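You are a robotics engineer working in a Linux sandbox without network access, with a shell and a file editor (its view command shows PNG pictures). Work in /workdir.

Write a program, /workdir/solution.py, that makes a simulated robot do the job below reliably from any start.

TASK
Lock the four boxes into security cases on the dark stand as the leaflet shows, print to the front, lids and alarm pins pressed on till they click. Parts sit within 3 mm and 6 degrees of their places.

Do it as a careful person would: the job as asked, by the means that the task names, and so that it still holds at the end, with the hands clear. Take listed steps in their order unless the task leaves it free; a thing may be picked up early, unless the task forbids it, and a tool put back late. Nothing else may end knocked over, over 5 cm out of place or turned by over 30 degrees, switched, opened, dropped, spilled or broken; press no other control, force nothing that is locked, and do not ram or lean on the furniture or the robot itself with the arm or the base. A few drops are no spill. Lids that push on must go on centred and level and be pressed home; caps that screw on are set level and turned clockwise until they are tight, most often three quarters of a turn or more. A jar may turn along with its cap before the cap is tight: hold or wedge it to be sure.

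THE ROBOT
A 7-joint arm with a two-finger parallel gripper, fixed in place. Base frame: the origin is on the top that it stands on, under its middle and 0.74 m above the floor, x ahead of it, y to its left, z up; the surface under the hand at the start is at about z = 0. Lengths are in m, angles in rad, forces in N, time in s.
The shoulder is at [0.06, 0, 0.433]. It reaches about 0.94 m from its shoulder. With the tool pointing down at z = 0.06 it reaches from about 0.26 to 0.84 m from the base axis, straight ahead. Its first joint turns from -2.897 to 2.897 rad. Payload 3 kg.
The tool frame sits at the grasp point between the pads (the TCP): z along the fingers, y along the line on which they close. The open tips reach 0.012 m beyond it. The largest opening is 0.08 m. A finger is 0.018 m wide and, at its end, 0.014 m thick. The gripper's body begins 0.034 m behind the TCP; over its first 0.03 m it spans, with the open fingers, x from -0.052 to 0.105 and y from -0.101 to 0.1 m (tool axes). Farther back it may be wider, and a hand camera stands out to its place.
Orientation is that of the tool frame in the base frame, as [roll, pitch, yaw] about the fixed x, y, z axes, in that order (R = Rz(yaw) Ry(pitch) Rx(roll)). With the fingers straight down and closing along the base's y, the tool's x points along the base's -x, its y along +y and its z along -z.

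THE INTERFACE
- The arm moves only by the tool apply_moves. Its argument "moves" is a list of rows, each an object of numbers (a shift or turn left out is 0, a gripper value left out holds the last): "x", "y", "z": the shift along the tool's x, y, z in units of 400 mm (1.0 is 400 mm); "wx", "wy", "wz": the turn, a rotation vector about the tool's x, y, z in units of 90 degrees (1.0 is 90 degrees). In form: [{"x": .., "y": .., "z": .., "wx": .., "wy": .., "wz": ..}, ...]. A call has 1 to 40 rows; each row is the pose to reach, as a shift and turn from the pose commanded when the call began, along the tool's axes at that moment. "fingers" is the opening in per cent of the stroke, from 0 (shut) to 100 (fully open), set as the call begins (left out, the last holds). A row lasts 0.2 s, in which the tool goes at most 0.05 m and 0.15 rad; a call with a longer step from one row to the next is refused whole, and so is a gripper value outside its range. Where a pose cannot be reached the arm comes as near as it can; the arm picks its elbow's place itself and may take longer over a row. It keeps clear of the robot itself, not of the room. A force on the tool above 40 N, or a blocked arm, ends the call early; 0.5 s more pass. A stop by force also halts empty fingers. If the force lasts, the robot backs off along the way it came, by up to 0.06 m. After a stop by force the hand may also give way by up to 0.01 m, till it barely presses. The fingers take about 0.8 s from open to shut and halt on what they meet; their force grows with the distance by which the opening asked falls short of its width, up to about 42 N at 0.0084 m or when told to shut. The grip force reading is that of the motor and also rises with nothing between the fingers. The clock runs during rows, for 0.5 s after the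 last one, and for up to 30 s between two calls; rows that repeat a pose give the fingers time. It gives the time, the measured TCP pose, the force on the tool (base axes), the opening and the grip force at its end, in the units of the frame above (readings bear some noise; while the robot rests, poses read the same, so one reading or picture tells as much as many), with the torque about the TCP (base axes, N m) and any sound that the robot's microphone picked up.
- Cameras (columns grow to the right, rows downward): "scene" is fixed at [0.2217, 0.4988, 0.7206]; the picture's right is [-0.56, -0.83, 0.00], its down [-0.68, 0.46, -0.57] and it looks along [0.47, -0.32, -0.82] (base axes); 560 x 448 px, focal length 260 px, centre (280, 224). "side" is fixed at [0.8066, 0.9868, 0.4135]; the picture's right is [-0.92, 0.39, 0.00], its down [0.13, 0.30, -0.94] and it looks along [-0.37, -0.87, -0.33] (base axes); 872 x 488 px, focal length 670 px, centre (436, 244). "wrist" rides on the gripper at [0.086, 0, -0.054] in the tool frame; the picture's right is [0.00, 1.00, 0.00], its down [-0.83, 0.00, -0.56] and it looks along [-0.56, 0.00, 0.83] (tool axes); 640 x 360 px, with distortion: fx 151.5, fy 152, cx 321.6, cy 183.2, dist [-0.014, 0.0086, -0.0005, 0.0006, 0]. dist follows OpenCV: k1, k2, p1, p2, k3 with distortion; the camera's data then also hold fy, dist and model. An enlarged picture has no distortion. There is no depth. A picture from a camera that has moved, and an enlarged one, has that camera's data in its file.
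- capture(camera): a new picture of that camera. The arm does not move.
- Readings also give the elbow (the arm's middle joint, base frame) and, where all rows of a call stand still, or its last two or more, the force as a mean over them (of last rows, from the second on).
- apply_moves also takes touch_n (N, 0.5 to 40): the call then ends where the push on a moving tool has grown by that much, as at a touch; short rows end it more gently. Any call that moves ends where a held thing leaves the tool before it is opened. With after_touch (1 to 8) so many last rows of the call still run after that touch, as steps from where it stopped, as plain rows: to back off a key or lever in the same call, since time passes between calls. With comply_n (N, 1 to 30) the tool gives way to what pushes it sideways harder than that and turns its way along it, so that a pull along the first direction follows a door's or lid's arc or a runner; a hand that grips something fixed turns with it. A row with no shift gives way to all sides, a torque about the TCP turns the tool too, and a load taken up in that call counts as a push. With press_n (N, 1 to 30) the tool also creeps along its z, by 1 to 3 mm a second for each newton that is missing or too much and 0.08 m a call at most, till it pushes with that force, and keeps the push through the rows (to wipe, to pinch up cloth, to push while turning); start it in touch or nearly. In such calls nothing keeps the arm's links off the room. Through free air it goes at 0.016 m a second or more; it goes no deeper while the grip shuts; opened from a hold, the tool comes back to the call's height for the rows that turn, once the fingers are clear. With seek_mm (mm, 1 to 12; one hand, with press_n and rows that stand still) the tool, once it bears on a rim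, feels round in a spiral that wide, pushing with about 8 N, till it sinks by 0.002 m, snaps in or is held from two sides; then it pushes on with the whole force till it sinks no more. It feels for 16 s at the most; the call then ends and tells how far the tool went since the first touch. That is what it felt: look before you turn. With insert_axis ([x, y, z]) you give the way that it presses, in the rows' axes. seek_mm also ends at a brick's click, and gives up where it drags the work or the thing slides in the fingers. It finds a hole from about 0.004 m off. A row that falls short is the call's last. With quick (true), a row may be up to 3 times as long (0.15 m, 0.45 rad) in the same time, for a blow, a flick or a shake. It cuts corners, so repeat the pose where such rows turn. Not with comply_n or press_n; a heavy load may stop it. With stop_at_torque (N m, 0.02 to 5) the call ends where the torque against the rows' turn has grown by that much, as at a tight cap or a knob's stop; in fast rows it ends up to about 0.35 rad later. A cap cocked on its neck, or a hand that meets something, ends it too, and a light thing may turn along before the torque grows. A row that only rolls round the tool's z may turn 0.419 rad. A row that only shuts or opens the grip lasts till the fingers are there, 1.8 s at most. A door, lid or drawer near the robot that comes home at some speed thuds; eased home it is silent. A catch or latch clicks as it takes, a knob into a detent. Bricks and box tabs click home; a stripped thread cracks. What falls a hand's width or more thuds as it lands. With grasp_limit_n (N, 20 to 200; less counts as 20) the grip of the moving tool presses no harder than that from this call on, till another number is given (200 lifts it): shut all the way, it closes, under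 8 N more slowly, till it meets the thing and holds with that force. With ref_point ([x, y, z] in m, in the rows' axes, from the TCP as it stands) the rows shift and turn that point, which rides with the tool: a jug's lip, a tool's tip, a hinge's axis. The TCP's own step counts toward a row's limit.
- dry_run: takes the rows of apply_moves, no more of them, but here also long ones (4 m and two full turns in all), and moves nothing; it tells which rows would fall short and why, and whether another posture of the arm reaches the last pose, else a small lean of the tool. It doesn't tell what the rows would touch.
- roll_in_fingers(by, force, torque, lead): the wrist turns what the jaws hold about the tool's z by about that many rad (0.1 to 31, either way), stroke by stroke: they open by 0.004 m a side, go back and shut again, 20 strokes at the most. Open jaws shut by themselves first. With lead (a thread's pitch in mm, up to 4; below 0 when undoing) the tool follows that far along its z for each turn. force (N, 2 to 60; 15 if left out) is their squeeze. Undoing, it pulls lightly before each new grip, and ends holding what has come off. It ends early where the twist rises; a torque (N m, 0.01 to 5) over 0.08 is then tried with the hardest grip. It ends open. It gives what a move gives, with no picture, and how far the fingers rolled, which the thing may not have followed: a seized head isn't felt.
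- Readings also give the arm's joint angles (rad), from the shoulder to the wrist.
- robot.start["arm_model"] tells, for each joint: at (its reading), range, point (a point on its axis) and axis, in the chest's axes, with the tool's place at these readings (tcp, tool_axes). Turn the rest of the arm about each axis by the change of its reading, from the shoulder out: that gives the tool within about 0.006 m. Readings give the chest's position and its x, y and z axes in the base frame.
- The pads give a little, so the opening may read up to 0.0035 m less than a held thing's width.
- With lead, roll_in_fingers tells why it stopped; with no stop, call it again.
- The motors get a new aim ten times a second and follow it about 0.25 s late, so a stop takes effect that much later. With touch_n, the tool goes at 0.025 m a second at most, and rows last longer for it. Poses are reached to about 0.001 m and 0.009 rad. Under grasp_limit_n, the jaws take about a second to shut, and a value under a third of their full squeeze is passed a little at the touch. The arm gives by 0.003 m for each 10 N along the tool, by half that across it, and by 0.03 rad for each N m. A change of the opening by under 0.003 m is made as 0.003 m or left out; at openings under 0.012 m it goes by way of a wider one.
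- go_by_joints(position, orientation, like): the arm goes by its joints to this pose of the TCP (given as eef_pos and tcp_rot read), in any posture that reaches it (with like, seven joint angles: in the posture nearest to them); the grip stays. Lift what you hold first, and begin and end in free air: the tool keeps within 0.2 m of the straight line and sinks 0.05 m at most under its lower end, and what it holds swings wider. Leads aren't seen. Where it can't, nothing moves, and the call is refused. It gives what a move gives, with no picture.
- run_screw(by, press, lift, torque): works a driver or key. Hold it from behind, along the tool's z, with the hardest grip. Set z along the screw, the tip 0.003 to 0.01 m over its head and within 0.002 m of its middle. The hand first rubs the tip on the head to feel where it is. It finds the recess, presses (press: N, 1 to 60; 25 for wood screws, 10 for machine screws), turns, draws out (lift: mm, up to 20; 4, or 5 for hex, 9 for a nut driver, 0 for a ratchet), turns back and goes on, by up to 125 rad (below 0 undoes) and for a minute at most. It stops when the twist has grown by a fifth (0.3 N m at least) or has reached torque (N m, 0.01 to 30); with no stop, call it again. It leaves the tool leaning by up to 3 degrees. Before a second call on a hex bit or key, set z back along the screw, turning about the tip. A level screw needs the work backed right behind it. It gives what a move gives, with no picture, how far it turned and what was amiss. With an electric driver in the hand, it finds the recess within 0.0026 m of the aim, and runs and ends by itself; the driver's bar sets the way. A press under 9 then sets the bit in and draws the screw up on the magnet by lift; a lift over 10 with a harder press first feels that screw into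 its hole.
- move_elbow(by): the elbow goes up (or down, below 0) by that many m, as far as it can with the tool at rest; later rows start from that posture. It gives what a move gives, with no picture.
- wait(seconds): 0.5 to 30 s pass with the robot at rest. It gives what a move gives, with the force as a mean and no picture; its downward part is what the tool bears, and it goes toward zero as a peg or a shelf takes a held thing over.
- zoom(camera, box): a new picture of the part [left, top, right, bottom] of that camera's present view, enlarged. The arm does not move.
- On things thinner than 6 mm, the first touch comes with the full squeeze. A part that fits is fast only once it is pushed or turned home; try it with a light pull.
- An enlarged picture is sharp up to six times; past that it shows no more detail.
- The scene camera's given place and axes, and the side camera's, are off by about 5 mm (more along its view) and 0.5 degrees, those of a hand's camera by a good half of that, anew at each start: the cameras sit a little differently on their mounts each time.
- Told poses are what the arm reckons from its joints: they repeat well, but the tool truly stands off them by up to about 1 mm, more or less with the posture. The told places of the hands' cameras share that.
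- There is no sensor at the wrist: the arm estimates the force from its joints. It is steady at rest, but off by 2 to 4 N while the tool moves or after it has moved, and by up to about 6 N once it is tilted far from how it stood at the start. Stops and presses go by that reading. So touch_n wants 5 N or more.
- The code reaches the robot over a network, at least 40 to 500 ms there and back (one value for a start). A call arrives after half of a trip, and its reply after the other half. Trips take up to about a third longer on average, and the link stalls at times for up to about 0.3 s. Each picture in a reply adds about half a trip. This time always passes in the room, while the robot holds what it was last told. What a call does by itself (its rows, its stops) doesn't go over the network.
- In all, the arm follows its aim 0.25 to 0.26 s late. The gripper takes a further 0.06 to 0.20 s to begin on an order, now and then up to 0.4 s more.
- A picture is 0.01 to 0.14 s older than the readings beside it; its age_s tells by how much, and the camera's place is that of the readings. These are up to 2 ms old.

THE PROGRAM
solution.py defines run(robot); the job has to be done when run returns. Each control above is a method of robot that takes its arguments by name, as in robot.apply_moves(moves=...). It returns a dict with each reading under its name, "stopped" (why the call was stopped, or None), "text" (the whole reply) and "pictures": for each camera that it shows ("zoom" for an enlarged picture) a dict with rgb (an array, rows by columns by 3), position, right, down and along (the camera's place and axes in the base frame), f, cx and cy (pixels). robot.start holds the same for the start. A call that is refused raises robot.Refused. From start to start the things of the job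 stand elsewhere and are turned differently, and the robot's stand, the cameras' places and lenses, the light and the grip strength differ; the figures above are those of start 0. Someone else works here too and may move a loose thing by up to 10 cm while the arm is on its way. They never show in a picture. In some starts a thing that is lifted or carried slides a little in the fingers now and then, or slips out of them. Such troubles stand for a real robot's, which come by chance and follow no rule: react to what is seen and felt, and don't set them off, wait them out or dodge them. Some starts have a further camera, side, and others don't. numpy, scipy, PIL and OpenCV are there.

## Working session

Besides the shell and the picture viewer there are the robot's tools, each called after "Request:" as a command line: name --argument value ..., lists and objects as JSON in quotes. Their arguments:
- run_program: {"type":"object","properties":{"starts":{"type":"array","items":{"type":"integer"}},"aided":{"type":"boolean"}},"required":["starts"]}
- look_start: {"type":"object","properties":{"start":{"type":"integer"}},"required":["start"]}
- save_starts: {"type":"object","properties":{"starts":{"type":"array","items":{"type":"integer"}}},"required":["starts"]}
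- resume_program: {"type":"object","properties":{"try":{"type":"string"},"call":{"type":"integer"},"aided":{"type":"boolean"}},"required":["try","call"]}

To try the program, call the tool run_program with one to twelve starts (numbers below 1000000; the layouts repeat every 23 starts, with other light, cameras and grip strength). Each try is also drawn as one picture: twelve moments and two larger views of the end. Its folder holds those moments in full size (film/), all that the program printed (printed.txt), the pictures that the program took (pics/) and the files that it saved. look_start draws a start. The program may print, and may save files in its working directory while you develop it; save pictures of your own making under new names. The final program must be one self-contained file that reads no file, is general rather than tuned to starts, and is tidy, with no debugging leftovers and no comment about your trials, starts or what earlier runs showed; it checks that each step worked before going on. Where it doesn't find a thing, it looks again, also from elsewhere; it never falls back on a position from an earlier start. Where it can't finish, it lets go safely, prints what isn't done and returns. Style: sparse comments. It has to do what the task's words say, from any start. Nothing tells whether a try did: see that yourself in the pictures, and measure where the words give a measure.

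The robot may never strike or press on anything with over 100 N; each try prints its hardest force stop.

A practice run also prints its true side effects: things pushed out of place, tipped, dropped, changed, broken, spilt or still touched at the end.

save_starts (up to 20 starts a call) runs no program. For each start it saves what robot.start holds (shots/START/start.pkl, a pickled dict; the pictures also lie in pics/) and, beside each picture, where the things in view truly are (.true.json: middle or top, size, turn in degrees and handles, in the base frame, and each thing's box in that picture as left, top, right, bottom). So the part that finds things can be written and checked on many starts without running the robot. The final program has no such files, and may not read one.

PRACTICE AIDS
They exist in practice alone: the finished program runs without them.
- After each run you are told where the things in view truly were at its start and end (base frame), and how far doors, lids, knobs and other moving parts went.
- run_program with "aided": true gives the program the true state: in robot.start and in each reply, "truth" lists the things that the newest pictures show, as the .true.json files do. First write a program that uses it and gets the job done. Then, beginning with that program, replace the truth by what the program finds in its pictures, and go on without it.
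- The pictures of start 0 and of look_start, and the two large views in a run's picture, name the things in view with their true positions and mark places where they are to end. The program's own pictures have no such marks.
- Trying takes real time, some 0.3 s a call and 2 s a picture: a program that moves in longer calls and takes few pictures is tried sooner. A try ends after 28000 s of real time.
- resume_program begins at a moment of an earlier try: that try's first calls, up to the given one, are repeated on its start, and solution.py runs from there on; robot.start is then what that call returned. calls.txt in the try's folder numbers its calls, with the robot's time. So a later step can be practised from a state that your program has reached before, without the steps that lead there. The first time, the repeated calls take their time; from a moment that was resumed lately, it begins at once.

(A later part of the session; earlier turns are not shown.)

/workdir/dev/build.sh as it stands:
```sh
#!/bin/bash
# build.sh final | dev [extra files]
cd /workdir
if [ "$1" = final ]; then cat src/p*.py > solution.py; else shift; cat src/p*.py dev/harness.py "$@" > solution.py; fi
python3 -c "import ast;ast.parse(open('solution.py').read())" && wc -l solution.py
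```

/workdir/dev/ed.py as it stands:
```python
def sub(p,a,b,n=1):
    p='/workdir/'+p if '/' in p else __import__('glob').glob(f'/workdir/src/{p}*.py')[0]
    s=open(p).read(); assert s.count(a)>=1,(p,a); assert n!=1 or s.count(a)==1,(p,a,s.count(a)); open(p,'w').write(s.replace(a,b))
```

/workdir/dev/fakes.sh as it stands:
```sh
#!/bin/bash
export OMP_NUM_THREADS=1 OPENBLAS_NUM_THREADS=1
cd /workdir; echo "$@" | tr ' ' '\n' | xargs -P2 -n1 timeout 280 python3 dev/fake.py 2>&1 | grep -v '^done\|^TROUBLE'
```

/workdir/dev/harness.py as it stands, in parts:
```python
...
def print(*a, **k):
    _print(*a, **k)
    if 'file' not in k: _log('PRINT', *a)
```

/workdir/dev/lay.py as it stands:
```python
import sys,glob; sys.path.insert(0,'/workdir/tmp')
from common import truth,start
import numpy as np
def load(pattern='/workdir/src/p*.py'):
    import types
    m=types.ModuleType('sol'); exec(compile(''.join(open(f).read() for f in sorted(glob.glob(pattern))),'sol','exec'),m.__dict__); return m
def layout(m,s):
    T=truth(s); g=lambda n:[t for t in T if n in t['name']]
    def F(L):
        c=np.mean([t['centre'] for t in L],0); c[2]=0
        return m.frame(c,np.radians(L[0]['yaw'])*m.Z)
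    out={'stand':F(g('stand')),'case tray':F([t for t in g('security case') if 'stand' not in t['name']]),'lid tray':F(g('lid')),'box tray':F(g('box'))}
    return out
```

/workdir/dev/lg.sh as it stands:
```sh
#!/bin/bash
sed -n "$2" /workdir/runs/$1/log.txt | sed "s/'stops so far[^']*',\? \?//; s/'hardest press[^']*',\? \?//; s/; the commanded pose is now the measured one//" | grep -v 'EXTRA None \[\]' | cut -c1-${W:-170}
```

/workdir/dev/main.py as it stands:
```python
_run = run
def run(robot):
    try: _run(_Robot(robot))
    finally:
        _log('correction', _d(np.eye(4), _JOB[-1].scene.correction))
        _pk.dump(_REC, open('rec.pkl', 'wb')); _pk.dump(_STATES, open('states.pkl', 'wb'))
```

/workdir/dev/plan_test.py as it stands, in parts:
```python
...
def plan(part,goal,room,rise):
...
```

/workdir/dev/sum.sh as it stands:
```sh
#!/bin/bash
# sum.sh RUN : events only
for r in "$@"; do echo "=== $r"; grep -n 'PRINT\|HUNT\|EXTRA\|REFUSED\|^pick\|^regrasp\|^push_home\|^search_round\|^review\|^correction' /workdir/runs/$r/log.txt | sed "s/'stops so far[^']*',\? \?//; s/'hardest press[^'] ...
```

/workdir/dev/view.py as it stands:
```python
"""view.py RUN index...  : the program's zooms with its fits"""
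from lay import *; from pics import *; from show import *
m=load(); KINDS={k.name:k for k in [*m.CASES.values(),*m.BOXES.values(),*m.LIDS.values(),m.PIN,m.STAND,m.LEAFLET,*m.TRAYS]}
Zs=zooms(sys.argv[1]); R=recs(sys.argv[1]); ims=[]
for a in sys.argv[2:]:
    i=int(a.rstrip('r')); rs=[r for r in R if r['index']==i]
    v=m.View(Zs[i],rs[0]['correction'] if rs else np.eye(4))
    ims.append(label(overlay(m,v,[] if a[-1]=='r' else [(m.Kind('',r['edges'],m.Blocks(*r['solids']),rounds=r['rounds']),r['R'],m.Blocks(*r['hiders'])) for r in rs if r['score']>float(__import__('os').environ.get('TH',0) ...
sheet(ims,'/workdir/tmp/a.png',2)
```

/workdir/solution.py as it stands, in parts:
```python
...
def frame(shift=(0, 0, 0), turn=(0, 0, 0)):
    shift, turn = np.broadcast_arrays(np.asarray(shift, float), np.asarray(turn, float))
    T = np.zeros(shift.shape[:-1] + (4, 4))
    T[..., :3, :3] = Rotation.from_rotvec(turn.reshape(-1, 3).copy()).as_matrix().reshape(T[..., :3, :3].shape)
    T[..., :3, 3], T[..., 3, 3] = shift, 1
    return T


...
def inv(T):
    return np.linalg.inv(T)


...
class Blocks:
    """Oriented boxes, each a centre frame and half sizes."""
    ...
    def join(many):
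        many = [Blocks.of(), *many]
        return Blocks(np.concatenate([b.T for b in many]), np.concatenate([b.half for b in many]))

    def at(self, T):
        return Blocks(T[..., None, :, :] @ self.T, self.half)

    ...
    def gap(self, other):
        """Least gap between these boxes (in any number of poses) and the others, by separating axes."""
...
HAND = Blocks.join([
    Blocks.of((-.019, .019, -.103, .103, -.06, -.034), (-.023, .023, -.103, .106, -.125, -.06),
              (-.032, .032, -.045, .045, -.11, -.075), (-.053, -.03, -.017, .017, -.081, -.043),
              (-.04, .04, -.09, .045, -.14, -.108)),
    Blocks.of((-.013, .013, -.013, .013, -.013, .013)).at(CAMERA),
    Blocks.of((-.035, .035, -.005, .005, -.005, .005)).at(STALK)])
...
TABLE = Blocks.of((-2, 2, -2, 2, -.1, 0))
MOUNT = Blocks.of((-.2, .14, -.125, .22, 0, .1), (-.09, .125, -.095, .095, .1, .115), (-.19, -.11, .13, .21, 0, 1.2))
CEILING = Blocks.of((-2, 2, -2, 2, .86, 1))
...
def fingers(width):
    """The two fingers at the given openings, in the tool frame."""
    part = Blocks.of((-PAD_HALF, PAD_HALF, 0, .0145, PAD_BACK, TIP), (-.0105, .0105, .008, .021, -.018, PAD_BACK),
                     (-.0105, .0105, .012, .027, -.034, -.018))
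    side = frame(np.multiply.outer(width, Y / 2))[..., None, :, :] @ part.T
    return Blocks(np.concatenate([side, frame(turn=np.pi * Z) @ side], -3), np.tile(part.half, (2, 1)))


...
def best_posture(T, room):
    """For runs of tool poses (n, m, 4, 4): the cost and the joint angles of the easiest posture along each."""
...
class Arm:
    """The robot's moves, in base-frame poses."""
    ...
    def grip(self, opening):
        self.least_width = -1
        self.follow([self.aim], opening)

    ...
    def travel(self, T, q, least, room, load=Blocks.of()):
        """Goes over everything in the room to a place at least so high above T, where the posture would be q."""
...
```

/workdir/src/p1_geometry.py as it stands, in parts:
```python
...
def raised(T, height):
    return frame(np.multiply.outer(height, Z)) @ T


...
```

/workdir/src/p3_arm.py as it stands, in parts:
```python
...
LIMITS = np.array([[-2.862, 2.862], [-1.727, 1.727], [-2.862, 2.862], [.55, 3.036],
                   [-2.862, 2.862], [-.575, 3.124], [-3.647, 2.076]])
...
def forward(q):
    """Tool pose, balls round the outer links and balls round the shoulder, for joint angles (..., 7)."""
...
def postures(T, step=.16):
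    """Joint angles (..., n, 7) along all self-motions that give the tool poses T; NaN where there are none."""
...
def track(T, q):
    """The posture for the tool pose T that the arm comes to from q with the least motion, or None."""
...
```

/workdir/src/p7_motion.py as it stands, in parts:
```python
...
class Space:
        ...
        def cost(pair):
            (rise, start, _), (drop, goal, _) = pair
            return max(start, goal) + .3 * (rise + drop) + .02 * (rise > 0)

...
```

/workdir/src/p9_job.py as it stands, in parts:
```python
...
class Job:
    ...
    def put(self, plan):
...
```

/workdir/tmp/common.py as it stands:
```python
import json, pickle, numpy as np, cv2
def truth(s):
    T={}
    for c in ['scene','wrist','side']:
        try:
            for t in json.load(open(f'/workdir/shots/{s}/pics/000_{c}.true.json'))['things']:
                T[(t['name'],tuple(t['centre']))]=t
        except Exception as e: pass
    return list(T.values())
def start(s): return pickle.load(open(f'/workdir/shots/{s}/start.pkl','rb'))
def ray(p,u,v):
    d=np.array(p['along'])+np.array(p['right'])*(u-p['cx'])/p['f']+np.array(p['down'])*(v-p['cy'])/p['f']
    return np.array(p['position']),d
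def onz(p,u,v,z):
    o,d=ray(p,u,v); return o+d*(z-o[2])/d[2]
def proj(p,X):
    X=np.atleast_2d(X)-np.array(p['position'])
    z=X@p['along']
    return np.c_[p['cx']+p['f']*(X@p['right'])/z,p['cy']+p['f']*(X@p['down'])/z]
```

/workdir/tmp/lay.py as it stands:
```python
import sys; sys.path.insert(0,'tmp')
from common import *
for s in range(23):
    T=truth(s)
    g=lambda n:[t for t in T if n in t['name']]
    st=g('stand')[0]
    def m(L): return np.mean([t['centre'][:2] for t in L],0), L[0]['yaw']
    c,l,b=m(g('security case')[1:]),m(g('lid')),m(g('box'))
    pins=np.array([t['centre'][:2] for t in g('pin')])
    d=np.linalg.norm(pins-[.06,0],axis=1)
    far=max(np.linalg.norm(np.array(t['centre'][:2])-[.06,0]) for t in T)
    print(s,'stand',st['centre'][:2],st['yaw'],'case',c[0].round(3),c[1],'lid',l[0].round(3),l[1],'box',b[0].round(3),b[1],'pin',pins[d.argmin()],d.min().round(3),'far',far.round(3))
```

```bash
cd /workdir/dev; cat > t11.py <<'E'
from lay import *
m=load(); np.set_printoptions(precision=2,suppress=True,linewidth=200)
q=np.array([0.4,0.3,-1.1,2.9,-2.,-0.3,0.7]); T=m.forward(q)[0]; print(T)
T[:3,3]=(.262,-.082,.159); q=m.track(T,q); print(q)
for dz in np.arange(0,-.07,-.01):
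    G=m.raised(T,dz); r=m.track(G,q); P=m.postures(G); sl=np.nan_to_num(np.minimum(P-m.LIMITS[:,0],m.LIMITS[:,1]-P),nan=-1).min(1)
    print(round(dz,3),r,[P[k].round(1).tolist() for k in np.flatnonzero(sl>.03)][:4])
    if r is not None: q=r
E
python3 t11.py | cut -c1-260
```

```text
[[-0.81 -0.59 -0.02  0.26]
 [-0.59  0.81  0.02 -0.08]
 [ 0.    0.03 -1.    0.16]
 [ 0.    0.    0.    1.  ]]
[ 0.42  0.32 -1.11  2.88 -2.01 -0.32  0.73]
0.0 [ 0.42  0.32 -1.11  2.88 -2.01 -0.32  0.73] [[-0.8, 0.2, 0.6, 2.7, 2.7, -0.2, -3.5], [2.3, -0.2, -2.6, 2.7, 2.7, -0.2, -3.5], [-0.9, 0.2, 0.7, 2.8, 2.5, -0.2, -3.4], [2.2, -0.2, -2.5, 2.8, 2.5, -0.2, -3.4]]
-0.01 [ 0.28  0.3  -0.98  2.91 -1.9  -0.27  0.59] [[-0.7, 0.3, 0.4, 2.7, 2.7, -0.2, -3.5], [2.5, -0.3, -2.7, 2.7, 2.7, -0.2, -3.5], [-0.7, 0.3, 0.5, 2.8, 2.5, -0.2, -3.4], [2.4, -0.3, -2.6, 2.8, 2.5, -0.2, -3.4]]
-0.02 [ 0.04  0.26 -0.78  2.96 -1.7  -0.19  0.34] [[-0.6, 0.3, 0.3, 2.7, 2.7, -0.2, -3.5], [2.6, -0.3, -2.8, 2.7, 2.7, -0.2, -3.5], [-0.6, 0.3, 0.4, 2.8, 2.5, -0.2, -3.4], [2.5, -0.3, -2.7, 2.8, 2.5, -0.2, -3.4]]
-0.03 [-0.51  0.26 -0.24  2.89 -1.94 -0.07  0.56] [[-0.5, 0.3, 0.3, 2.7, 2.7, -0.1, -3.5], [-0.5, 0.3, 0.3, 2.7, 2.5, -0.1, -3.4], [-0.5, 0.3, 0.3, 2.8, 2.4, -0.1, -3.2], [2.6, -0.3, -2.8, 2.8, 2.4, -0.1, -3.2]]
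-0.04 [-0.67  0.31 -0.07  2.85 -2.08 -0.03  0.71] [[-0.4, 0.4, 0.2, 2.7, 2.7, -0.1, -3.5], [-0.4, 0.4, 0.2, 2.7, 2.5, -0.1, -3.4], [-0.4, 0.3, 0.2, 2.8, 2.4, -0.1, -3.2], [-0.4, 0.3, 0.2, 2.8, 2.3, -0.1, -3.1]]
-0.05 [-0.76  0.36  0.03  2.82 -2.16  0.01  0.79] [[-0.4, 0.4, 0.1, 2.7, 2.7, -0.1, -3.5], [-0.3, 0.4, 0.1, 2.7, 2.6, -0.1, -3.4], [-0.3, 0.4, 0.1, 2.7, 2.4, -0.1, -3.2], [-0.2, 0.4, 0.1, 2.8, 2.3, -0.0, -3.1]]
-0.06 [-0.83  0.4   0.09  2.79 -2.22  0.04  0.85] [[-0.3, 0.4, 0.1, 2.7, 2.7, -0.1, -3.5], [-0.3, 0.4, 0.1, 2.7, 2.6, -0.0, -3.4], [-0.2, 0.4, 0.1, 2.7, 2.4, -0.0, -3.2], [-0.1, 0.4, 0.0, 2.8, 2.3, 0.0, -3.1]]
-0.07 [-0.87  0.45  0.14  2.77 -2.26  0.07  0.89] [[-0.3, 0.5, 0.1, 2.7, 2.7, -0.0, -3.5], [-0.2, 0.5, 0.0, 2.7, 2.6, -0.0, -3.4], [-0.2, 0.4, 0.0, 2.7, 2.4, 0.0, -3.2], [-0.1, 0.4, -0.0, 2.7, 2.3, 0.0, -3.1]]
```

```bash
cd /workdir/dev; python3 - <<'E'
from ed import sub
sub('p3',"""    cost = cost.max(1) + np.nan_to_num(np.ptp(q, axis=1)).max(-1) ** 2 * .15
""","""    cost = cost.max(1) + .15 * (swing := np.nan_to_num(np.ptp(q, axis=1)).max(-1)) ** 2 + 2 * swing ** 4
""")
sub('p2',"        self.troubles = 0\n","        self.troubles, self.bad_grips = 0, []\n")
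sub('p9','''        total = grips.cost + take[0] + put[0] + .1 * np.fmax(np.abs(take[2] - put[2]).max(1) - 1.5, 0)
        g = total.argmin()
''','''        total = grips.cost + take[0] + put[0] + .1 * np.fmax(np.abs(take[2] - put[2]).max(1) - 1.5, 0)
        total += sum(np.abs(grips.T - T)[:, :3, :3].max((1, 2)) < .2 for T in part.bad_grips)
        g = total.argmin()
        self.choice = grips.T[g]
''')
sub('p9','''        if self.plan:
            self.plan.part.troubles += 1
        if self.held is not None and arm.width > least:
            arm.least_width = least
        elif self.held is not None:
''','''        slipped = self.held is not None and arm.width <= least
        if self.plan:
            self.plan.part.troubles += 1
            self.plan.part.bad_grips += [self.plan.choice] * (not slipped)
        if self.held is not None and not slipped:
            arm.least_width = least
        elif slipped:
''')
E
cd ..; dev/build.sh dev dev/main.py; time dev/fakes.sh 9 13 14 18 21 12 | cut -c1-200 | uniq | head -30
```

```text
1812 solution.py
   unreachable row [0.283 0.028 0.157]
13  robot s 442 cpu 141 swings 38 0.93 1.10 0.08A 0.24A 0.01 0.01 0.27 0.41 0.41 0.86 0.03 0.03 0.64 0.64 0.74 0.78 0.89 0.76
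9  robot s 507 cpu 233 swings 44 1.06 0.94 0.10A 0.27A 0.79 0.20 1.04 0.81 2.34 1.54 1.10 0.34 1.85 1.43 3.59 1.35 0.92 0.44
14  robot s 408 cpu 107 swings 36 1.76 1.13 0.12A 0.73 0.04 0.31 0.08 0.15 1.47 0.18 0.05 0.66 0.66 0.80 0.50 0.33 0.14
21  robot s 418 cpu 116 swings 36 1.76 1.13 0.13A 0.72 0.04 0.29 0.07 0.17 1.42 0.42 0.05 0.66 0.66 0.79 0.69 0.34 0.15
18  robot s 414 cpu 135 swings 36 0.93 1.10 0.08A 0.01 0.01 0.27 0.41 0.41 0.86 0.40 0.04 0.64 0.64 0.73 0.78 0.89 0.76
12  robot s 396 cpu 96 swings 35 0.93 1.10 0.02 0.02 0.36 0.08 0.32 0.80 0.57 0.15 0.66 0.65 0.46 0.71 0.73 0.73
real	7m42.040s
user	11m58.904s
sys	1m18.068s
```

Request:
run_program --starts '[9,13,10,14,12,16]'

```text
start 9: the program ran to its end; ended at 1027 s after 554 calls; force stops 0; side effects: none; picture: runs/012_start9/film.png
truly, at the start (base frame, m): security case stand middle [0.275, -0.022, 0.013], turned -143.0 degrees; tall security case middle [0.583, 0.155, 0.055], turned -136.0 degrees; face serum box middle [0.191, -0.269, 0.049], turned -135.0 degrees; tall security case middle [0.494, 0.068, 0.055], turned -136.0 degrees; face serum box middle [0.12, -0.339, 0.049], turned -135.0 degrees; wide security case middle [0.528, 0.213, 0.039], turned -136.0 degrees; whitening strips box middle [0.134, -0.212, 0.033], turned -135.0 degrees; wide security case middle [0.438, 0.125, 0.039], turned -136.0 degrees; whitening strips box middle [0.064, -0.283, 0.033], turned -135.0 degrees; short case lid middle [0.488, -0.12, 0.016], turned -136.0 degrees; alarm pin middle [0.0, -0.255, 0.03], turned -135.0 degrees; short case lid middle [0.398, -0.207, 0.016], turned -136.0 degrees; alarm pin middle [0.035, -0.219, 0.03], turned -135.0 degrees; long case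 lid middle [0.433, -0.062, 0.016], turned -136.0 degrees; alarm pin middle [0.071, -0.184, 0.03], turned -135.0 degrees; long case lid middle [0.343, -0.149, 0.016], turned -136.0 degrees
truly, at the end (base frame, m): security case stand middle [0.275, -0.022, 0.013], turned -143.0 degrees; tall security case middle [0.246, -0.093, 0.059], turned -143.0 degrees; face serum box middle [0.255, -0.086, 0.057], turned -143.0 degrees; tall security case middle [0.347, -0.019, 0.059], turned -143.0 degrees; face serum box middle [0.356, -0.012, 0.057], turned -144.0 degrees; wide security case middle [0.199, -0.029, 0.043], turned -143.0 degrees; whitening strips box middle [0.308, 0.051, 0.041], turned -144.0 degrees; wide security case middle [0.298, 0.045, 0.043], turned -144.0 degrees; whitening strips box middle [0.207, -0.023, 0.041], turned -143.0 degrees; short case lid middle [0.246, -0.093, 0.114], turned -144.0 degrees; alarm pin middle [0.174, -0.133, 0.024], turned 40.0 degrees; short case lid middle [0.347, -0.019, 0.114], turned -143.0 degrees; alarm pin middle [0.035, -0.219, 0.03], turned -135.0 degrees; long case lid middle [0.298, 0.045, 0.082], turned -143.0 degrees; alarm pin middle [0.071, -0.184, 0.03], turned -135.0 degrees; long case lid middle [0.199, -0.029, 0.082], turned -144.0 degrees
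he pin down
no place to set the pin down
no place to set the pin down
no place to set the pin down
no place to set the pin down
no place to set the pin down
no place to set the pin down
no place to set the pin down
no place to set the pin down
no place to set the pin down
no place to set the pin down
no place to set the pin down
no place to set the pin down
no place to set the pin down
no place to set the pin down
no place to set the pin down
no place to set the pin down
no place to set the pin down
no place to set the pin down
no place to set the pin down
no place to set the pin down
no place to set the pin down
no place to set the pin down
no place to set the pin down
no place to set the pin down
no place to set the pin down
no place to set the pin down
no place to set the pin down
no place to set the pin down
no place to set the pin down
no place to set the pin down
no place to set the pin down
no place to set the pin down
no place to set the pin down
no place to set the pin down
no place to set the pin down
no place to set the pin down
no place to set the pin down
no place to set the pin down
no place to set the pin down
no place to set the pin down
no place to set the pin down
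no place to set the pin down
no place to set the pin down
no place to set the pin down
no place to set the pin down
no place to set the pin down
no place to set the pin down
no place to set the pin down
no place to set the pin down
no place to set the pin down
no place to set the pin down
no place to set the pin down
no place to set the pin down
no place to set the pin down
no place to set the pin down
no place to set the pin down
no place to set the pin down
no place to set the pin down
no place to set the pin down
no place to set the pin down
no place to set the pin down
no place to set the pin down
no place to set the pin down
no place to set the pin down
no place to set the pin down
no place to set the pin down
no place to set the pin down
no place to set the pin down
no place to set the pin down
no place to set the pin down
no place to set the pin down
no place to set the pin down
no place to set the pin down
no place to set the pin down
no place to set the pin down
no place to set the pin down
no place to set the pin down
no place to set the pin down
no place to set the pin down
no place to set the pin down
no place to set the pin down
no place to set the pin down
no place to set the pin down
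no place to set the pin down
no place to set the pin down
Not in place: 4 x pin.

start 13: the program ran to its end; ended at 861 s after 369 calls; force stops 0; side effects: none; picture: runs/012_start13/film.png
truly, at the start (base frame, m): security case stand middle [0.45, 0.15, 0.013], turned -134.0 degrees; tall security case middle [0.749, 0.339, 0.055], turned -135.0 degrees; face serum box middle [0.368, -0.092, 0.049], turned -135.0 degrees; tall security case middle [0.66, 0.25, 0.055], turned -135.0 degrees; face serum box middle [0.297, -0.163, 0.049], turned -135.0 degrees; wide security case middle [0.692, 0.395, 0.039], turned -135.0 degrees; whitening strips box middle [0.311, -0.035, 0.033], turned -135.0 degrees; wide security case middle [0.604, 0.307, 0.039], turned -135.0 degrees; whitening strips box middle [0.24, -0.106, 0.033], turned -135.0 degrees; short case lid middle [0.627, 0.024, 0.016], turned -131.0 degrees; alarm pin middle [0.177, -0.078, 0.03], turned -135.0 degrees; short case lid middle [0.545, -0.07, 0.016], turned -131.0 degrees; alarm pin middle [0.212, -0.042, 0.03], turned -135.0 degrees; long case lid middle [0.566, 0.077, 0.016], turned -131.0 degrees; alarm pin middle [0.247, -0.007, 0.03], turned -135.0 degrees; long case lid middle [0.484, -0.018, 0.016], turned -131.0 degrees
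truly, at the end (base frame, m): security case stand middle [0.45, 0.15, 0.013], turned -134.0 degrees; tall security case middle [0.519, 0.164, 0.059], turned -134.0 degrees; face serum box middle [0.439, 0.084, 0.057], turned -134.0 degrees; tall security case middle [0.432, 0.075, 0.059], turned -134.0 degrees; face serum box middle [0.527, 0.171, 0.057], turned -134.0 degrees; wide security case middle [0.375, 0.131, 0.043], turned -134.0 degrees; whitening strips box middle [0.382, 0.139, 0.041], turned -134.0 degrees; wide security case middle [0.462, 0.22, 0.043], turned -135.0 degrees; whitening strips box middle [0.47, 0.229, 0.041], turned -135.0 degrees; short case lid middle [0.432, 0.075, 0.114], turned -133.0 degrees; alarm pin middle [0.433, 0.191, 0.085], turned 27.0 degrees; short case lid middle [0.519, 0.164, 0.114], turned -133.0 degrees; alarm pin middle [0.502, 0.146, 0.117], turned -93.0 degrees; long case lid middle [0.462, 0.22, 0.082], turned -135.0 degrees; alarm pin middle [0.347, 0.102, 0.084], turned -54.0 degrees; long case lid middle [0.375, 0.131, 0.082], turned -134.0 degrees
the part slipped out of the fingers
the arm fell short of its aim
the arm fell short of its aim
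All four boxes are locked in their cases.

start 10: the program ran to its end; ended at 557 s after 298 calls; force stops 0; side effects: none; picture: runs/012_start10/film.png
truly, at the start (base frame, m): security case stand middle [0.463, 0.178, 0.013], turned -139.0 degrees; tall security case middle [0.783, 0.357, 0.055], turned -140.0 degrees; face serum box middle [0.403, -0.057, 0.049], turned -135.0 degrees; tall security case middle [0.687, 0.276, 0.055], turned -140.0 degrees; face serum box middle [0.332, -0.127, 0.049], turned -135.0 degrees; wide security case middle [0.731, 0.418, 0.039], turned -140.0 degrees; whitening strips box middle [0.346, 0.0, 0.033], turned -135.0 degrees; wide security case middle [0.636, 0.337, 0.039], turned -140.0 degrees; whitening strips box middle [0.276, -0.071, 0.033], turned -135.0 degrees; short case lid middle [0.685, 0.068, 0.016], turned -141.0 degrees; alarm pin middle [0.212, -0.042, 0.03], turned -135.0 degrees; short case lid middle [0.588, -0.01, 0.016], turned -141.0 degrees; alarm pin middle [0.247, -0.007, 0.03], turned -135.0 degrees; long case lid middle [0.635, 0.131, 0.016], turned -141.0 degrees; alarm pin middle [0.283, 0.028, 0.03], turned -135.0 degrees; long case lid middle [0.538, 0.052, 0.016], turned -141.0 degrees
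truly, at the end (base frame, m): security case stand middle [0.463, 0.178, 0.013], turned -139.0 degrees; tall security case middle [0.533, 0.187, 0.059], turned -138.0 degrees; face serum box middle [0.45, 0.113, 0.057], turned -139.0 degrees; tall security case middle [0.44, 0.106, 0.059], turned -139.0 degrees; face serum box middle [0.542, 0.195, 0.057], turned -139.0 degrees; wide security case middle [0.481, 0.247, 0.043], turned -139.0 degrees; whitening strips box middle [0.395, 0.172, 0.041], turned -140.0 degrees; wide security case middle [0.387, 0.165, 0.043], turned -139.0 degrees; whitening strips box middle [0.49, 0.255, 0.041], turned -139.0 degrees; short case lid middle [0.44, 0.106, 0.114], turned -139.0 degrees; alarm pin middle [0.421, 0.089, 0.117], turned -99.0 degrees; short case lid middle [0.533, 0.187, 0.114], turned -138.0 degrees; alarm pin middle [0.515, 0.17, 0.117], turned -99.0 degrees; long case lid middle [0.387, 0.165, 0.082], turned -139.0 degrees; alarm pin middle [0.45, 0.22, 0.084], turned -59.0 degrees; long case lid middle [0.481, 0.247, 0.082], turned -139.0 degrees
All four boxes are locked in their cases.

start 14: the program ran to its end; ended at 521 s after 281 calls; force stops 0; side effects: none; picture: runs/012_start14/film.png
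truly, at the start (base frame, m): security case stand middle [0.195, 0.458, 0.013], turned -93.0 degrees; tall security case middle [0.29, 0.819, 0.055], turned -90.0 degrees; face serum box middle [0.325, 0.245, 0.049], turned -90.0 degrees; tall security case middle [0.29, 0.694, 0.055], turned -90.0 degrees; face serum box middle [0.325, 0.145, 0.049], turned -90.0 degrees; wide security case middle [0.21, 0.819, 0.039], turned -90.0 degrees; whitening strips box middle [0.245, 0.245, 0.033], turned -90.0 degrees; wide security case middle [0.21, 0.694, 0.039], turned -90.0 degrees; whitening strips box middle [0.245, 0.145, 0.033], turned -90.0 degrees; short case lid middle [0.429, 0.519, 0.016], turned -100.0 degrees; alarm pin middle [0.18, 0.12, 0.03], turned -90.0 degrees; short case lid middle [0.407, 0.396, 0.016], turned -100.0 degrees; alarm pin middle [0.18, 0.17, 0.03], turned -90.0 degrees; long case lid middle [0.35, 0.533, 0.016], turned -100.0 degrees; alarm pin middle [0.18, 0.22, 0.03], turned -90.0 degrees; long case lid middle [0.328, 0.41, 0.016], turned -100.0 degrees
truly, at the end (base frame, m): security case stand middle [0.195, 0.458, 0.013], turned -93.0 degrees; tall security case middle [0.238, 0.516, 0.059], turned -93.0 degrees; face serum box middle [0.233, 0.403, 0.057], turned -93.0 degrees; tall security case middle [0.232, 0.391, 0.059], turned -93.0 degrees; face serum box middle [0.238, 0.527, 0.057], turned -93.0 degrees; wide security case middle [0.158, 0.52, 0.043], turned -93.0 degrees; whitening strips box middle [0.153, 0.407, 0.041], turned -93.0 degrees; wide security case middle [0.152, 0.395, 0.043], turned -93.0 degrees; whitening strips box middle [0.159, 0.532, 0.041], turned -94.0 degrees; short case lid middle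 [0.238, 0.516, 0.114], turned -93.0 degrees; alarm pin middle [0.231, 0.366, 0.117], turned -52.0 degrees; short case lid middle [0.233, 0.391, 0.114], turned -92.0 degrees; alarm pin middle [0.237, 0.491, 0.117], turned -73.0 degrees; long case lid middle [0.152, 0.395, 0.082], turned -92.0 degrees; alarm pin middle [0.151, 0.354, 0.084], turned -14.0 degrees; long case lid middle [0.158, 0.52, 0.082], turned -93.0 degrees
All four boxes are locked in their cases.

start 12: the program ran to its end; ended at 537 s after 283 calls; force stops 0; side effects: none; picture: runs/012_start12/film.png
truly, at the start (base frame, m): security case stand middle [0.422, -0.202, 0.013], turned 163.0 degrees; tall security case middle [0.769, -0.29, 0.055], turned 180.0 degrees; face serum box middle [0.199, -0.325, 0.049], turned 180.0 degrees; tall security case middle [0.644, -0.29, 0.055], turned 180.0 degrees; face serum box middle [0.099, -0.324, 0.049], turned 180.0 degrees; wide security case middle [0.769, -0.21, 0.039], turned 180.0 degrees; whitening strips box middle [0.199, -0.245, 0.033], turned 180.0 degrees; wide security case middle [0.644, -0.21, 0.039], turned 180.0 degrees; whitening strips box middle [0.099, -0.244, 0.033], turned 180.0 degrees; short case lid middle [0.479, -0.445, 0.016], turned -180.0 degrees; alarm pin middle [0.074, -0.179, 0.03], turned 180.0 degrees; short case lid middle [0.354, -0.445, 0.016], turned -180.0 degrees; alarm pin middle [0.124, -0.179, 0.03], turned 180.0 degrees; long case lid middle [0.479, -0.365, 0.016], turned -180.0 degrees; alarm pin middle [0.174, -0.179, 0.03], turned 180.0 degrees; long case lid middle [0.354, -0.365, 0.016], turned -180.0 degrees
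truly, at the end (base frame, m): security case stand middle [0.422, -0.202, 0.013], turned 163.0 degrees; tall security case middle [0.468, -0.258, 0.059], turned 163.0 degrees; face serum box middle [0.478, -0.262, 0.057], turned 163.0 degrees; tall security case middle [0.347, -0.22, 0.059], turned 163.0 degrees; face serum box middle [0.359, -0.224, 0.057], turned 163.0 degrees; wide security case middle [0.491, -0.181, 0.043], turned 163.0 degrees; whitening strips box middle [0.382, -0.148, 0.041], turned 162.0 degrees; wide security case middle [0.371, -0.144, 0.043], turned 162.0 degrees; whitening strips box middle [0.502, -0.183, 0.041], turned 163.0 degrees; short case lid middle [0.347, -0.22, 0.114], turned 163.0 degrees; alarm pin middle [0.332, -0.131, 0.085], turned -58.0 degrees; short case lid middle [0.468, -0.258, 0.114], turned 163.0 degrees; alarm pin middle [0.324, -0.213, 0.117], turned -158.0 degrees; long case lid middle [0.371, -0.144, 0.082], turned 162.0 degrees; alarm pin middle [0.452, -0.169, 0.084], turned -98.0 degrees; long case lid middle [0.491, -0.181, 0.082], turned 164.0 degrees
All four boxes are locked in their cases.

start 16: the program ran to its end; ended at 654 s after 318 calls; force stops 0; side effects: none; picture: runs/012_start16/film.png
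truly, at the start (base frame, m): security case stand middle [0.458, 0.187, 0.013], turned -134.0 degrees; tall security case middle [0.784, 0.374, 0.055], turned -135.0 degrees; face serum box middle [0.403, -0.057, 0.049], turned -135.0 degrees; tall security case middle [0.696, 0.286, 0.055], turned -135.0 degrees; face serum box middle [0.332, -0.127, 0.049], turned -135.0 degrees; wide security case middle [0.728, 0.43, 0.039], turned -135.0 degrees; whitening strips box middle [0.346, 0.0, 0.033], turned -135.0 degrees; wide security case middle [0.639, 0.342, 0.039], turned -135.0 degrees; whitening strips box middle [0.276, -0.071, 0.033], turned -135.0 degrees; short case lid middle [0.697, 0.078, 0.016], turned -134.0 degrees; alarm pin middle [0.212, -0.042, 0.03], turned -135.0 degrees; short case lid middle [0.61, -0.011, 0.016], turned -134.0 degrees; alarm pin middle [0.247, -0.007, 0.03], turned -135.0 degrees; long case lid middle [0.64, 0.134, 0.016], turned -134.0 degrees; alarm pin middle [0.283, 0.028, 0.03], turned -135.0 degrees; long case lid middle [0.552, 0.045, 0.016], turned -134.0 degrees
truly, at the end (base frame, m): security case stand middle [0.458, 0.187, 0.013], turned -134.0 degrees; tall security case middle [0.528, 0.203, 0.059], turned -134.0 degrees; face serum box middle [0.45, 0.121, 0.057], turned -134.0 degrees; tall security case middle [0.442, 0.113, 0.059], turned -134.0 degrees; face serum box middle [0.535, 0.209, 0.057], turned -135.0 degrees; wide security case middle [0.471, 0.257, 0.043], turned -134.0 degrees; whitening strips box middle [0.392, 0.174, 0.041], turned -133.0 degrees; wide security case middle [0.384, 0.167, 0.043], turned -133.0 degrees; whitening strips box middle [0.478, 0.266, 0.041], turned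 -134.0 degrees; short case lid middle [0.527, 0.203, 0.114], turned -134.0 degrees; alarm pin middle [0.425, 0.095, 0.117], turned -93.0 degrees; short case lid middle [0.442, 0.113, 0.114], turned -134.0 degrees; alarm pin middle [0.51, 0.185, 0.117], turned -115.0 degrees; long case lid middle [0.384, 0.167, 0.082], turned -134.0 degrees; alarm pin middle [0.442, 0.228, 0.084], turned -55.0 degrees; long case lid middle [0.471, 0.257, 0.082], turned -134.0 degrees
the part slipped out of the fingers
All four boxes are locked in their cases.
```

```bash
cd /workdir; N=60 dev/sum.sh 012_start9 012_start13 012_start16 | grep -v ':pick.*cost 0\.[0-9][0-9]$' | grep -v 'no place to set' | cut -c1-170
```

```text
=== 012_start9
66:review 
104:pick wide case cost 1.06
145:pick wide lid cost 0.11 ASIDE up [0. 0. 1.] at [501. 179.  23.]
158:  #67 EXTRA stopped in row 3: the force on the tool changed by as much as was asked; the commanded pose now lies on the row's line, as far along a
164:pick wide lid cost 0.27 ASIDE up [-0.  0.  1.] at [457. 138.  21.]
193:  #94 go_by_joints REFUSED it found no way there; nothing moved
194:  #96 go_by_joints REFUSED it found no way there; nothing moved
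220:  #118 EXTRA stopped in row 3: the force on the tool changed by as much as was asked; the commanded pose now lies on the row's line, as far along 
226:pick tall box cost 1.04
241:  #134 EXTRA stopped in row 2: the force on the tool changed by as much as was asked; the commanded pose now lies on the row's line, as far along 
243:PRINT the tall box jams
256:PRINT the tall box did not end in its place
260:search_round tall box [  12. -465.    0.]
267:  HUNT [39, 40, 41] tall box 0.83 at [  15. -447.   43.] up [-0. -0.  1.] ceil 0.045 cpu 12
270:  HUNT [42, 43] tall box 0.87 at [  14. -447.   43.] up [ 0. -0. -1.] ceil 0.015 cpu 9
274:review 
328:pick tall box cost 1.03
346:  #202 EXTRA stopped in row 2: the force on the tool changed by as much as was asked; the commanded pose now lies on the row's line, as far along 
348:PRINT the tall box jams
361:PRINT the tall box did not end in its place
365:search_round tall box [  12. -465.    0.]
372:  HUNT [59, 60, 61] tall box 0.82 at [  14. -450.   43.] up [-0.  0.  1.] ceil 0.045 cpu 12
375:  HUNT [62, 63] tall box 0.86 at [  13. -450.   43.] up [-0. -0. -1.] ceil 0.015 cpu 9
379:review 
413:pick tall box cost 1.34
427:  #247 EXTRA stopped in row 3: the force on the tool changed by as much as was asked; the commanded pose now lies on the row's line, as far along 
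429:PRINT the tall box jams
445:review 
477:pick tall box cost 1.97
499:pick wide box cost 2.29
529:pick wide box cost 1.51
551:pick wide lid cost 1.09
560:  #337 go_by_joints REFUSED it found no way there; nothing moved
561:  #339 go_by_joints REFUSED it found no way there; nothing moved
562:  #340 go_by_joints REFUSED it found no way there; nothing moved
620:pick tall lid cost 1.09
642:pick pin cost 4.43
653:  #412 go_by_joints REFUSED it found no way there; nothing moved
654:  #414 go_by_joints REFUSED it found no way there; nothing moved
656:  #417 go_by_joints REFUSED it found no way there; nothing moved
657:  #419 go_by_joints REFUSED it found no way there; nothing moved
658:  #421 go_by_joints REFUSED it found no way there; nothing moved
659:  #422 go_by_joints REFUSED it found no way there; nothing moved
660:  #423 EXTRA None ["out of reach, approached as far as the arm can: row 9 (row 9: the arm would meet the robot's body; short by 0.005 m and 0.017 
662:  #424 go_by_joints REFUSED it found no way there; nothing moved
663:  #425 EXTRA None ["out of reach, approached as far as the arm can: row 5 (row 5: the arm would meet the robot's body; short by 0.005 m and 0.017 
666:  #426 EXTRA None ["out of reach, approached as far as the arm can: row 1 (row 1: the arm would meet the robot's body; short by 0.006 m and 0.0 ra
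668:PRINT the arm fell short of its aim
=== 012_start13
54:review 
99:  #25 EXTRA stopped in row 4: the held thing left the tool; the commanded pose is now the measured one ['stopped in row 4: the held thing left the 
101:PRINT the part slipped out of the fingers
105:search_round wide case [611. 314.   0.]
118:  HUNT [15, 16, 17] wide case 0.72 at [625. 329.  45.] up [-0.21  0.    0.98] ceil 0.045 cpu 37
121:  HUNT [18, 19] wide case 0.72 at [625. 329.  45.] up [-0.21 -0.    0.98] ceil 0.018 cpu 21
125:review 
182:pick wide case cost 1.09
201:pick wide lid cost 0.14 ASIDE up [ 0. -0.  1.] at [666. 362.  23.]
219:pick wide lid cost 0.22 ASIDE up [-0. -0.  1.] at [623. 319.  21.]
344:  #190 go_by_joints REFUSED it found no way there; nothing moved
345:  #191 go_by_joints REFUSED it found no way there; nothing moved
346:  #194 go_by_joints REFUSED it found no way there; nothing moved
491:  #306 EXTRA None ["out of reach, approached as far as the arm can: row 2 (row 2: the arm would meet the robot's body; short by 0.021 m and 0.0 ra
493:PRINT the arm fell short of its aim
497:review 
523:  #320 EXTRA None ["out of reach, approached as far as the arm can: row 2 (row 2: the arm would meet the robot's body; short by 0.006 m and 0.0 ra
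525:PRINT the arm fell short of its aim
529:review 
551:pick pin cost 1.48
559:  #338 go_by_joints REFUSED it found no way there; nothing moved
598:PRINT All four boxes are locked in their cases.
599:correction [-0.3  0.6  1.3 -4.6  5.   2.9]
=== 012_start16
50:review 
98:pick wide case cost 1.33
181:  #91 EXTRA stopped in row 5: the held thing left the tool; the commanded pose is now the measured one ['stopped in row 5: the held thing left the
183:PRINT the part slipped out of the fingers
187:search_round tall box [402. -57.   0.]
200:  HUNT [26, 27, 28] tall box 0.72 at [373. -88.  36.] up [1. 0. 0.] ceil 0.045 cpu 16
203:  HUNT [29, 30] tall box 0.84 at [372. -89.  36.] up [1.   0.01 0.  ] ceil 0.030 cpu 8
207:review 
235:regrasp tall box direct 3.2927249870766335
237:pick tall box cost 2.03 ASIDE up [0. 0. 1.] at [365. 352.   0.]
245:  #120 go_by_joints REFUSED it found no way there; nothing moved
250:  #126 EXTRA stopped in row 3: the force on the tool changed by as much as was asked; the commanded pose now lies on the row's line, as far along 
306:  #167 go_by_joints REFUSED it found no way there; nothing moved
501:PRINT All four boxes are locked in their cases.
502:correction [-0.9 -1.4  2.8  3.3 -0.3 -2. ]
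```

```bash
cd /workdir; W=150 dev/lg.sh 012_start9 '232,256p;338,347p;421,428p;484,497p;642,672p' | grep -v 'EXTRA\|REFUSED'; W=150 dev/lg.sh 012_start13 '486,492p;519,524p;551,558p'| grep -v 'EXTRA\|REFUSED'
```

```text
put 
  #127 t264 n11 z323.6   [ 0.1 -0.2 -0.1  2.2 -1.7 -2.1] F [ 1.  1. -3.] w40.7
  #129 t270 swing [259. -92. 446.] [-2.6  1.2  2.2  2.6 -0.3  1.8  1.2] dq 0.01 w40.7
  #130 t272 n11 z225.8   [ 0.3 -0.1 -0.2  3.   0.6  4.2] F [ 1.  1. -3.] w40.7
  see[36] tall box 0.83 [  -2.4   -0.1    2.7    3.6 -192.7   -2.3] f486 [ 265.6 -101.4  130.5] -143.1
  see[36] stand 0.50 [ 0.   0.1 -0.2  1.1 -0.8  2.4] f486 [275.3 -22.1  -1.4] -143.4
  see[36] tall case 0.34 [-0.2  0.1  0.1  0.6 -0.1 -1.9] f486 [255.2 -86.9   6.8] -143.5
  #132 t275 n4 z206.2   [-0.6  0.3 -0.3 -1.8 -2.2  5.7] F [ 1.  0. -3.] w40.7
  #133 t276 n5 z198.2   [ 0.  -0.3 -0.4  0.6 -2.1  1.2] F [ 1.  2. -2.] w40.7 8
  #134 t277 n15 z126.7  FAIL [-0.2  0.1 70.9 -0.2 -1.   4.7] F [ 0. -1.  0.] w40.7 10
PRINT the tall box jams
  #135 t278 n1 z197.6   [ 0.1 -0.2  0.1 -0.8 -2.3 -1.4] F [ 0. -1. -1.] w40.7
== advance after call 135
put 
  #136 t284 n6 z305.6   [-0.4 -0.2 -0.6 -0.8 -2.3 -2.4] F [ 0.  1. -2.] w40.7
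  #138 t289 swing [  11. -472.  338.] [-1.6  0.4 -0.1  1.8  0.1  1.8 -0. ] dq 0.04 w40.7
  #139 t291 n11 z118.5   [-0.2  0.4 -0.1  4.5 -0.5  0.1] F [ 2.  1. -2.] w40.7
  see[37] tall box 0.80 [-4.   0.2  2.   0.3 -4.7 -0.9] f488 [  11.4 -465.9   20.7] 171.6
  #141 t293 n2 z98.4   [-0.1  0.1 -0.1 -0.2 -0.3  0.9] F [ 1.  0. -2.] w40.7
  #142 t294 n4 z92.4   [ 0.3  0.4 -0.2 -0.2 -0.3  0.9] F [ 2. -0. -2.] w40.7 8
  #143 t295 n1 z92.4 o53  [ 0.3  0.4 -0.3 -0.2 -0.3  0.9] F [ 1. -0. -1.] w53.6
  #144 t296 n3 z132.4   [-0.8  0.   0.1 -2.2  0.   0.9] F [ 2.  1. -2.] w53.6
  see[38] tall box 0.14 [-0.5 -6.5 -0.2  0.2 -0.   3.5] f600 [  13.  -458.6   -0.2] 171.8
PRINT the tall box did not end in its place
  #195 t429 n11 z323.8   [-0.4 -0.2  0.1 -1.8 -0.3 -3.5] F [ 1. -0. -3.] w40.7
  #197 t435 swing [258. -92. 416.] [-2.6  1.2  2.1  2.7 -0.4  1.8  1.1] dq 0.01 w40.7
  #198 t437 n10 z225.6   [-0.6  0.5  0.2  1.5 -0.7 -0.9] F [ 1. -0. -2.] w40.7
  see[56] tall box 0.87 [  -2.1   -0.     2.3    1.6 -193.1   -0.4] f486 [ 265.  -100.6  131.2] -143.5
  see[56] stand 0.56 [ 0.   0.2  0.1  1.  -0.6  0.8] f486 [275.4 -21.9  -1.4] -143.4
  see[56] tall case 0.36 [-0.1  0.1  0.1  0.8 -0.3  0.2] f486 [255.1 -86.7   6.9] -143.4
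  #200 t439 n4 z205.9   [ 0.1  0.  -0.5  0.2 -1.3 -0.9] F [ 0.  0. -3.] w40.7
  #201 t441 n5 z197.9   [ 0.1 -0.2  1.3  4.3 -0.  -2.4] F [ 1. -0.  4.] w40.7 8
  #202 t442 n15 z126.4  FAIL [-0.2  0.1 72.3  4.3  1.7 -2.9] F [ 1. -0. -0.] w40.7 10
  #243 t541 swing [264. -80. 237.] [ 1.9  1.2 -1.5  2.9  0.7  1.3 -1.3] dq 0.05 w30.4
  see[73] tall box 0.86 [  0.3  -0.1   0.2   0.7 -70.7   0.5] f426 [260.1 -83.3 144.5] -143.8
  see[73] stand 0.69 [ 0.6  0.2 -0.9  0.5  0.1  2.9] f426 [275.4 -22.6  -0.9] -143.3
  see[73] tall case 0.71 [ 0.   0.2 -0.  -0.1  0.   1.6] f426 [255.4 -87.7   7.2] -143.2
  #245 t543 n3 z205.5   [-0.3  0.6 -0.3  0.5 -0.8 -3. ] F [ 1. -0. -1.] w30.4
  #246 t545 n5 z197.5   [ 0.3 -0.3  0.8  0.5  0.4 -3.7] F [-0. -1.  4.] w30.4 8
  #247 t546 n15 z126.0  FAIL [ 0.5  0.4 70.  -6.6  7.6 -4.3] F [ 1.  0. -1.] w30.4 10
  #280 t615 n1 z90.6 o0  [-0.2  0.  -0.  -1.3  3.9  1.7] F [ 0.  0. -1.] w40.7
  (pick cpu 6.4)
put 
  #281 t617 n5 z183.6   [-0.2  0.1  0.2 -1.3  3.9  3.7] F [ 0.  1. -3.] w40.7
  #282 t621 swing [256. -87. 222.] [-2.5  1.4  1.5  2.8 -1.   1.6 -1.9] dq 0.03 w40.7
  see[88] tall box 0.75 [ 0.3 -0.2  0.3  0.3 14.1 -0.7] f195 [257.  -87.8 129.6] -143.3
  see[88] stand 0.64 [-0.  -0.2 -1.9 -0.5 -0.6  1.4] f195 [275.4 -21.7  -1.9] -143.4
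  see[88] tall case 0.64 [-0.1  0.4 -0.1 -0.5 -0.4 -5.6] f195 [255.7 -87.1   6.1] -143.6
  #284 t622 n2 z204.5   [-0.2  0.5 -0.2  2.  -1.5  1.5] F [ 1. -1. -2.] w40.7
  #285 t624 n5 z196.5   [ 0.3  0.5 -0.1  2.  -1.5  1.5] F [ 2.  0. -2.] w40.7 8
  #286 t628 n15 z125.0   [ 0.1 -0.   0.   2.  -1.5  1.5] F [ 2. -1.  1.] w40.7 10
  #287 t629 n1 z125.0 o53  [-0.  -0.   0.   2.  -1.5  1.5] F [ 2. -0.  0.] w53.6
  #288 t630 n3 z165.0   [-0.1 -0.  -0.6 -0.1 -2.1  2.1] F [ 2. -0. -2.] w53.6
  see[89] tall box 0.80 [-0.5 -1.7  0.9 -5.8 -0.9  0.4] f397 [255.1 -85.4  10.9] -143.6
pick pin cost 4.43 tcp [ 0.  0. 17.] x [ 0.71  0.52 -0.47]
  #403 t880 n5 z259.9   [-0.5 -0.5  0.5  0.7 -3.3 -0.9] F [ 1. -0. -1.] w80.2
  #405 t888 swing [  -0. -254.  274.] [-1.7 -0.3 -0.1  2.8 -0.1  1.1 -3.1] dq 0.01 w80.2
  #406 t890 n8 z113.7 o31  [ 0.1  0.2 -0.1  3.2 -0.9  0.7] F [ 2. -0. -0.] w31.2
  see[108] pin 0.77 [ 1.6  1.1 -0.5  0.1  0.  -0. ] f603 [  -0.4 -255.3   36.4] -134.9
  #408 t891 n3 z73.2 o31  [-0.1  0.  -0.3  1.3 -0.5  0.7] F [-0.  0. -0.] w31.2
  #409 t893 n5 z53.2   [-0.3 -0.3 -0.1  1.3 -0.5  0.7] F [ 1. -1.  4.] w31.2 9
  #410 t894 n1 z53.2 o0  [-0.3 -0.3 -0.1  1.3 -0.5  0.7] F [ 1. -1.  2.] w17.5
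  (pick cpu 10.6)
put 
  #411 t899 n4 z116.2   [ 0.1  0.9 -0.4  1.3 -0.5  0.7] F [ 1. -0. -2.] w17.5
  #416 t904 swing [ 127. -372.  185.] [-1.2  0.2  0.1  2.8  1.2 -0.2 -1.2] dq 0.09 w17.1
  #423 t910 n11 z181.8   [  3.6 -13.3  -1.9  20.7 -16.1  60.2] F [ 1. -2. -0.] w17.1
  #425 t912 n14 z189.7   [ 19.8 -58.4  -9.9  93.4 -62.7 257.7] F [ 0. -1. -1.] w17.1
  #425 t912 swing [ 185. -110.  180.] [-0.3  0.3  0.4  2.8  2.7 -0.6  0.2] dq 0.25 w17.1
  #426 t913 n3 z164.7   [ 19.8 -58.5  15.   93.4 -62.7 257.7] F [ 0. -1. -1.] w17.1
PRINT the arm fell short of its aim
  #427 t913 n1 z179.7   [ 0.  0.  0. -0.  0.  0.] F [-0. -1. -1.] w17.1
== advance after call 427
PRINT no place to set the pin down
  #428 t914 n1 z179.7   [ 0.  0.  0. -0.  0.  0.] F [-0. -1. -1.] w17.1
== advance after call 302
pick pin cost 0.89 tcp [ 0.  0. 17.] x [ 0.11 -0.65  0.75]
  #303 t711 swing [177. -77. 154.] [-0.3  0.2 -0.3  2.9  0.1  0.9 -0.1] dq 0.01 w30.7
  #304 t712 n3 z113.6 o31  [-0.1  0.3 -0.2  1.4  1.2  3.1] F [ 0. -1.  1.] w30.7
  see[76] pin 0.86 [ 1.3 -0.6 -0.2  0.1  0.   0. ] f600 [175.7 -77.6  36.8] -135.0
  #306 t714 n3 z73.4 o31  [ 1.5  0.8 31.2  0.3  0.9  3.9] F [ 0. -0.  1.] w30.7
== advance after call 317
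pick pin cost 0.90 tcp [ 0. -0. 17.] x [ 0.11 -0.65  0.75]
  #318 t754 swing [176. -77. 124.] [-0.3  0.3 -0.3  2.9  0.2  0.8 -0.1] dq 0.02 w30.7
  see[84] pin 0.86 [ 1.2 -0.3 -0.1 -0.1 -0.  -0. ] f600 [175.6 -77.6  36.6] -134.9
  #320 t756 n4 z73.3 o31  [ 1.1  0.6 31.8 -0.5 -1.1  0.8] F [ 1. -1. -3.] w30.7
pick pin cost 1.48 tcp [-0.  0. 16.] x [-0.72  0.6  -0.36]
  #332 t796 swing [177. -76.  93.] [-0.3  0.6  0.2  2.7  2.4 -0.2  0.6] dq 0.03 w30.7
  see[92] pin 0.68 [ 1.3  0.  -0.  -0.1  0.1 -0. ] f603 [176.1 -77.7  36.5] -135.0
  #334 t798 n2 z73.0 o31  [-0.1 -0.2  0.4  1.8 -5.2 -2.9] F [0. 0. 0.] w30.7
  #335 t800 n4 z53.0   [-0.1 -0.4  0.1  1.8 -5.2 -0.9] F [ 1. -1.  1.] w30.7 9
  #336 t802 n1 z53.0 o0  [-0.2 -0.3  0.1 -0.1 -5.4 -0.2] F [ 1. -1.  1.] w17.6
put 
  #337 t805 n4 z116.0   [-0.2 -0.4  0.2 -0.1 -5.4 -0.2] F [ 2. -1. -2.] w17.6
```

```bash
cd /workdir/dev; python3 view.py 012_start9 36 36r 37 73; cd ..; cat > dev/probe.py <<'E'
def run(robot):
    import pickle, re
    arm = Arm(robot); rng = np.random.default_rng(1); out = []
    room = Blocks.join([TABLE.at(frame(.14 * Z)), MOUNT, CEILING])
    for n in range(26):
        while True:
            a, r = rng.uniform(-1.3, 1.0), rng.uniform(.22, .33)
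            T = frame((.06 + r * np.cos(a), r * np.sin(a), rng.uniform(.2, .27)))
            lean = rng.uniform(-.1, .9); b = a + rng.normal() * .5
            T = T @ frame(turn=lean * np.array([-np.sin(b), np.cos(b), 0])) @ frame(turn=rng.uniform(-3.14, 3.14) * Z) @ frame(turn=np.pi * Y)
            c, q = best_posture(T[None, None], room)
            if c[0] < 2 and Blocks.join([HAND, fingers(.08)]).at(T).gap(room) > .03:
                try:
                    arm.travel(T, q[0, 0], 0, room); break
                except Trouble as e: print(e)
        arm.grip(rng.choice([0, .031, .052]))
        for k in range(14):
            goal = np.array([rng.uniform(.06, .17), rng.uniform(-.14, .14), rng.uniform(.03, .2)])
            way = goal - arm.T[:3, 3]
            poses = frame(np.outer(np.arange(1, 41) / 40, way)) @ arm.T
            rows = [dict(zip(('x', 'y', 'z', 'wx', 'wy', 'wz'), np.r_[D[:3, 3] / .4, 0, 0, 0].tolist())) for D in inv(arm.T) @ poses]
            rep = robot.dry_run(moves=rows)
            out.append((arm.q, arm.T, arm.width, way, rep['text']))
    print(out[0][-1]); print(out[20][-1]); print({k: type(v) for k, v in rep.items()})
    pickle.dump([(q.tolist(), T.tolist(), w, way.tolist(), t) for q, T, w, way, t in out], open('probe.pkl', 'wb'))
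E
cat src/p*.py dev/probe.py > solution.py
```

```text
(no output)
```

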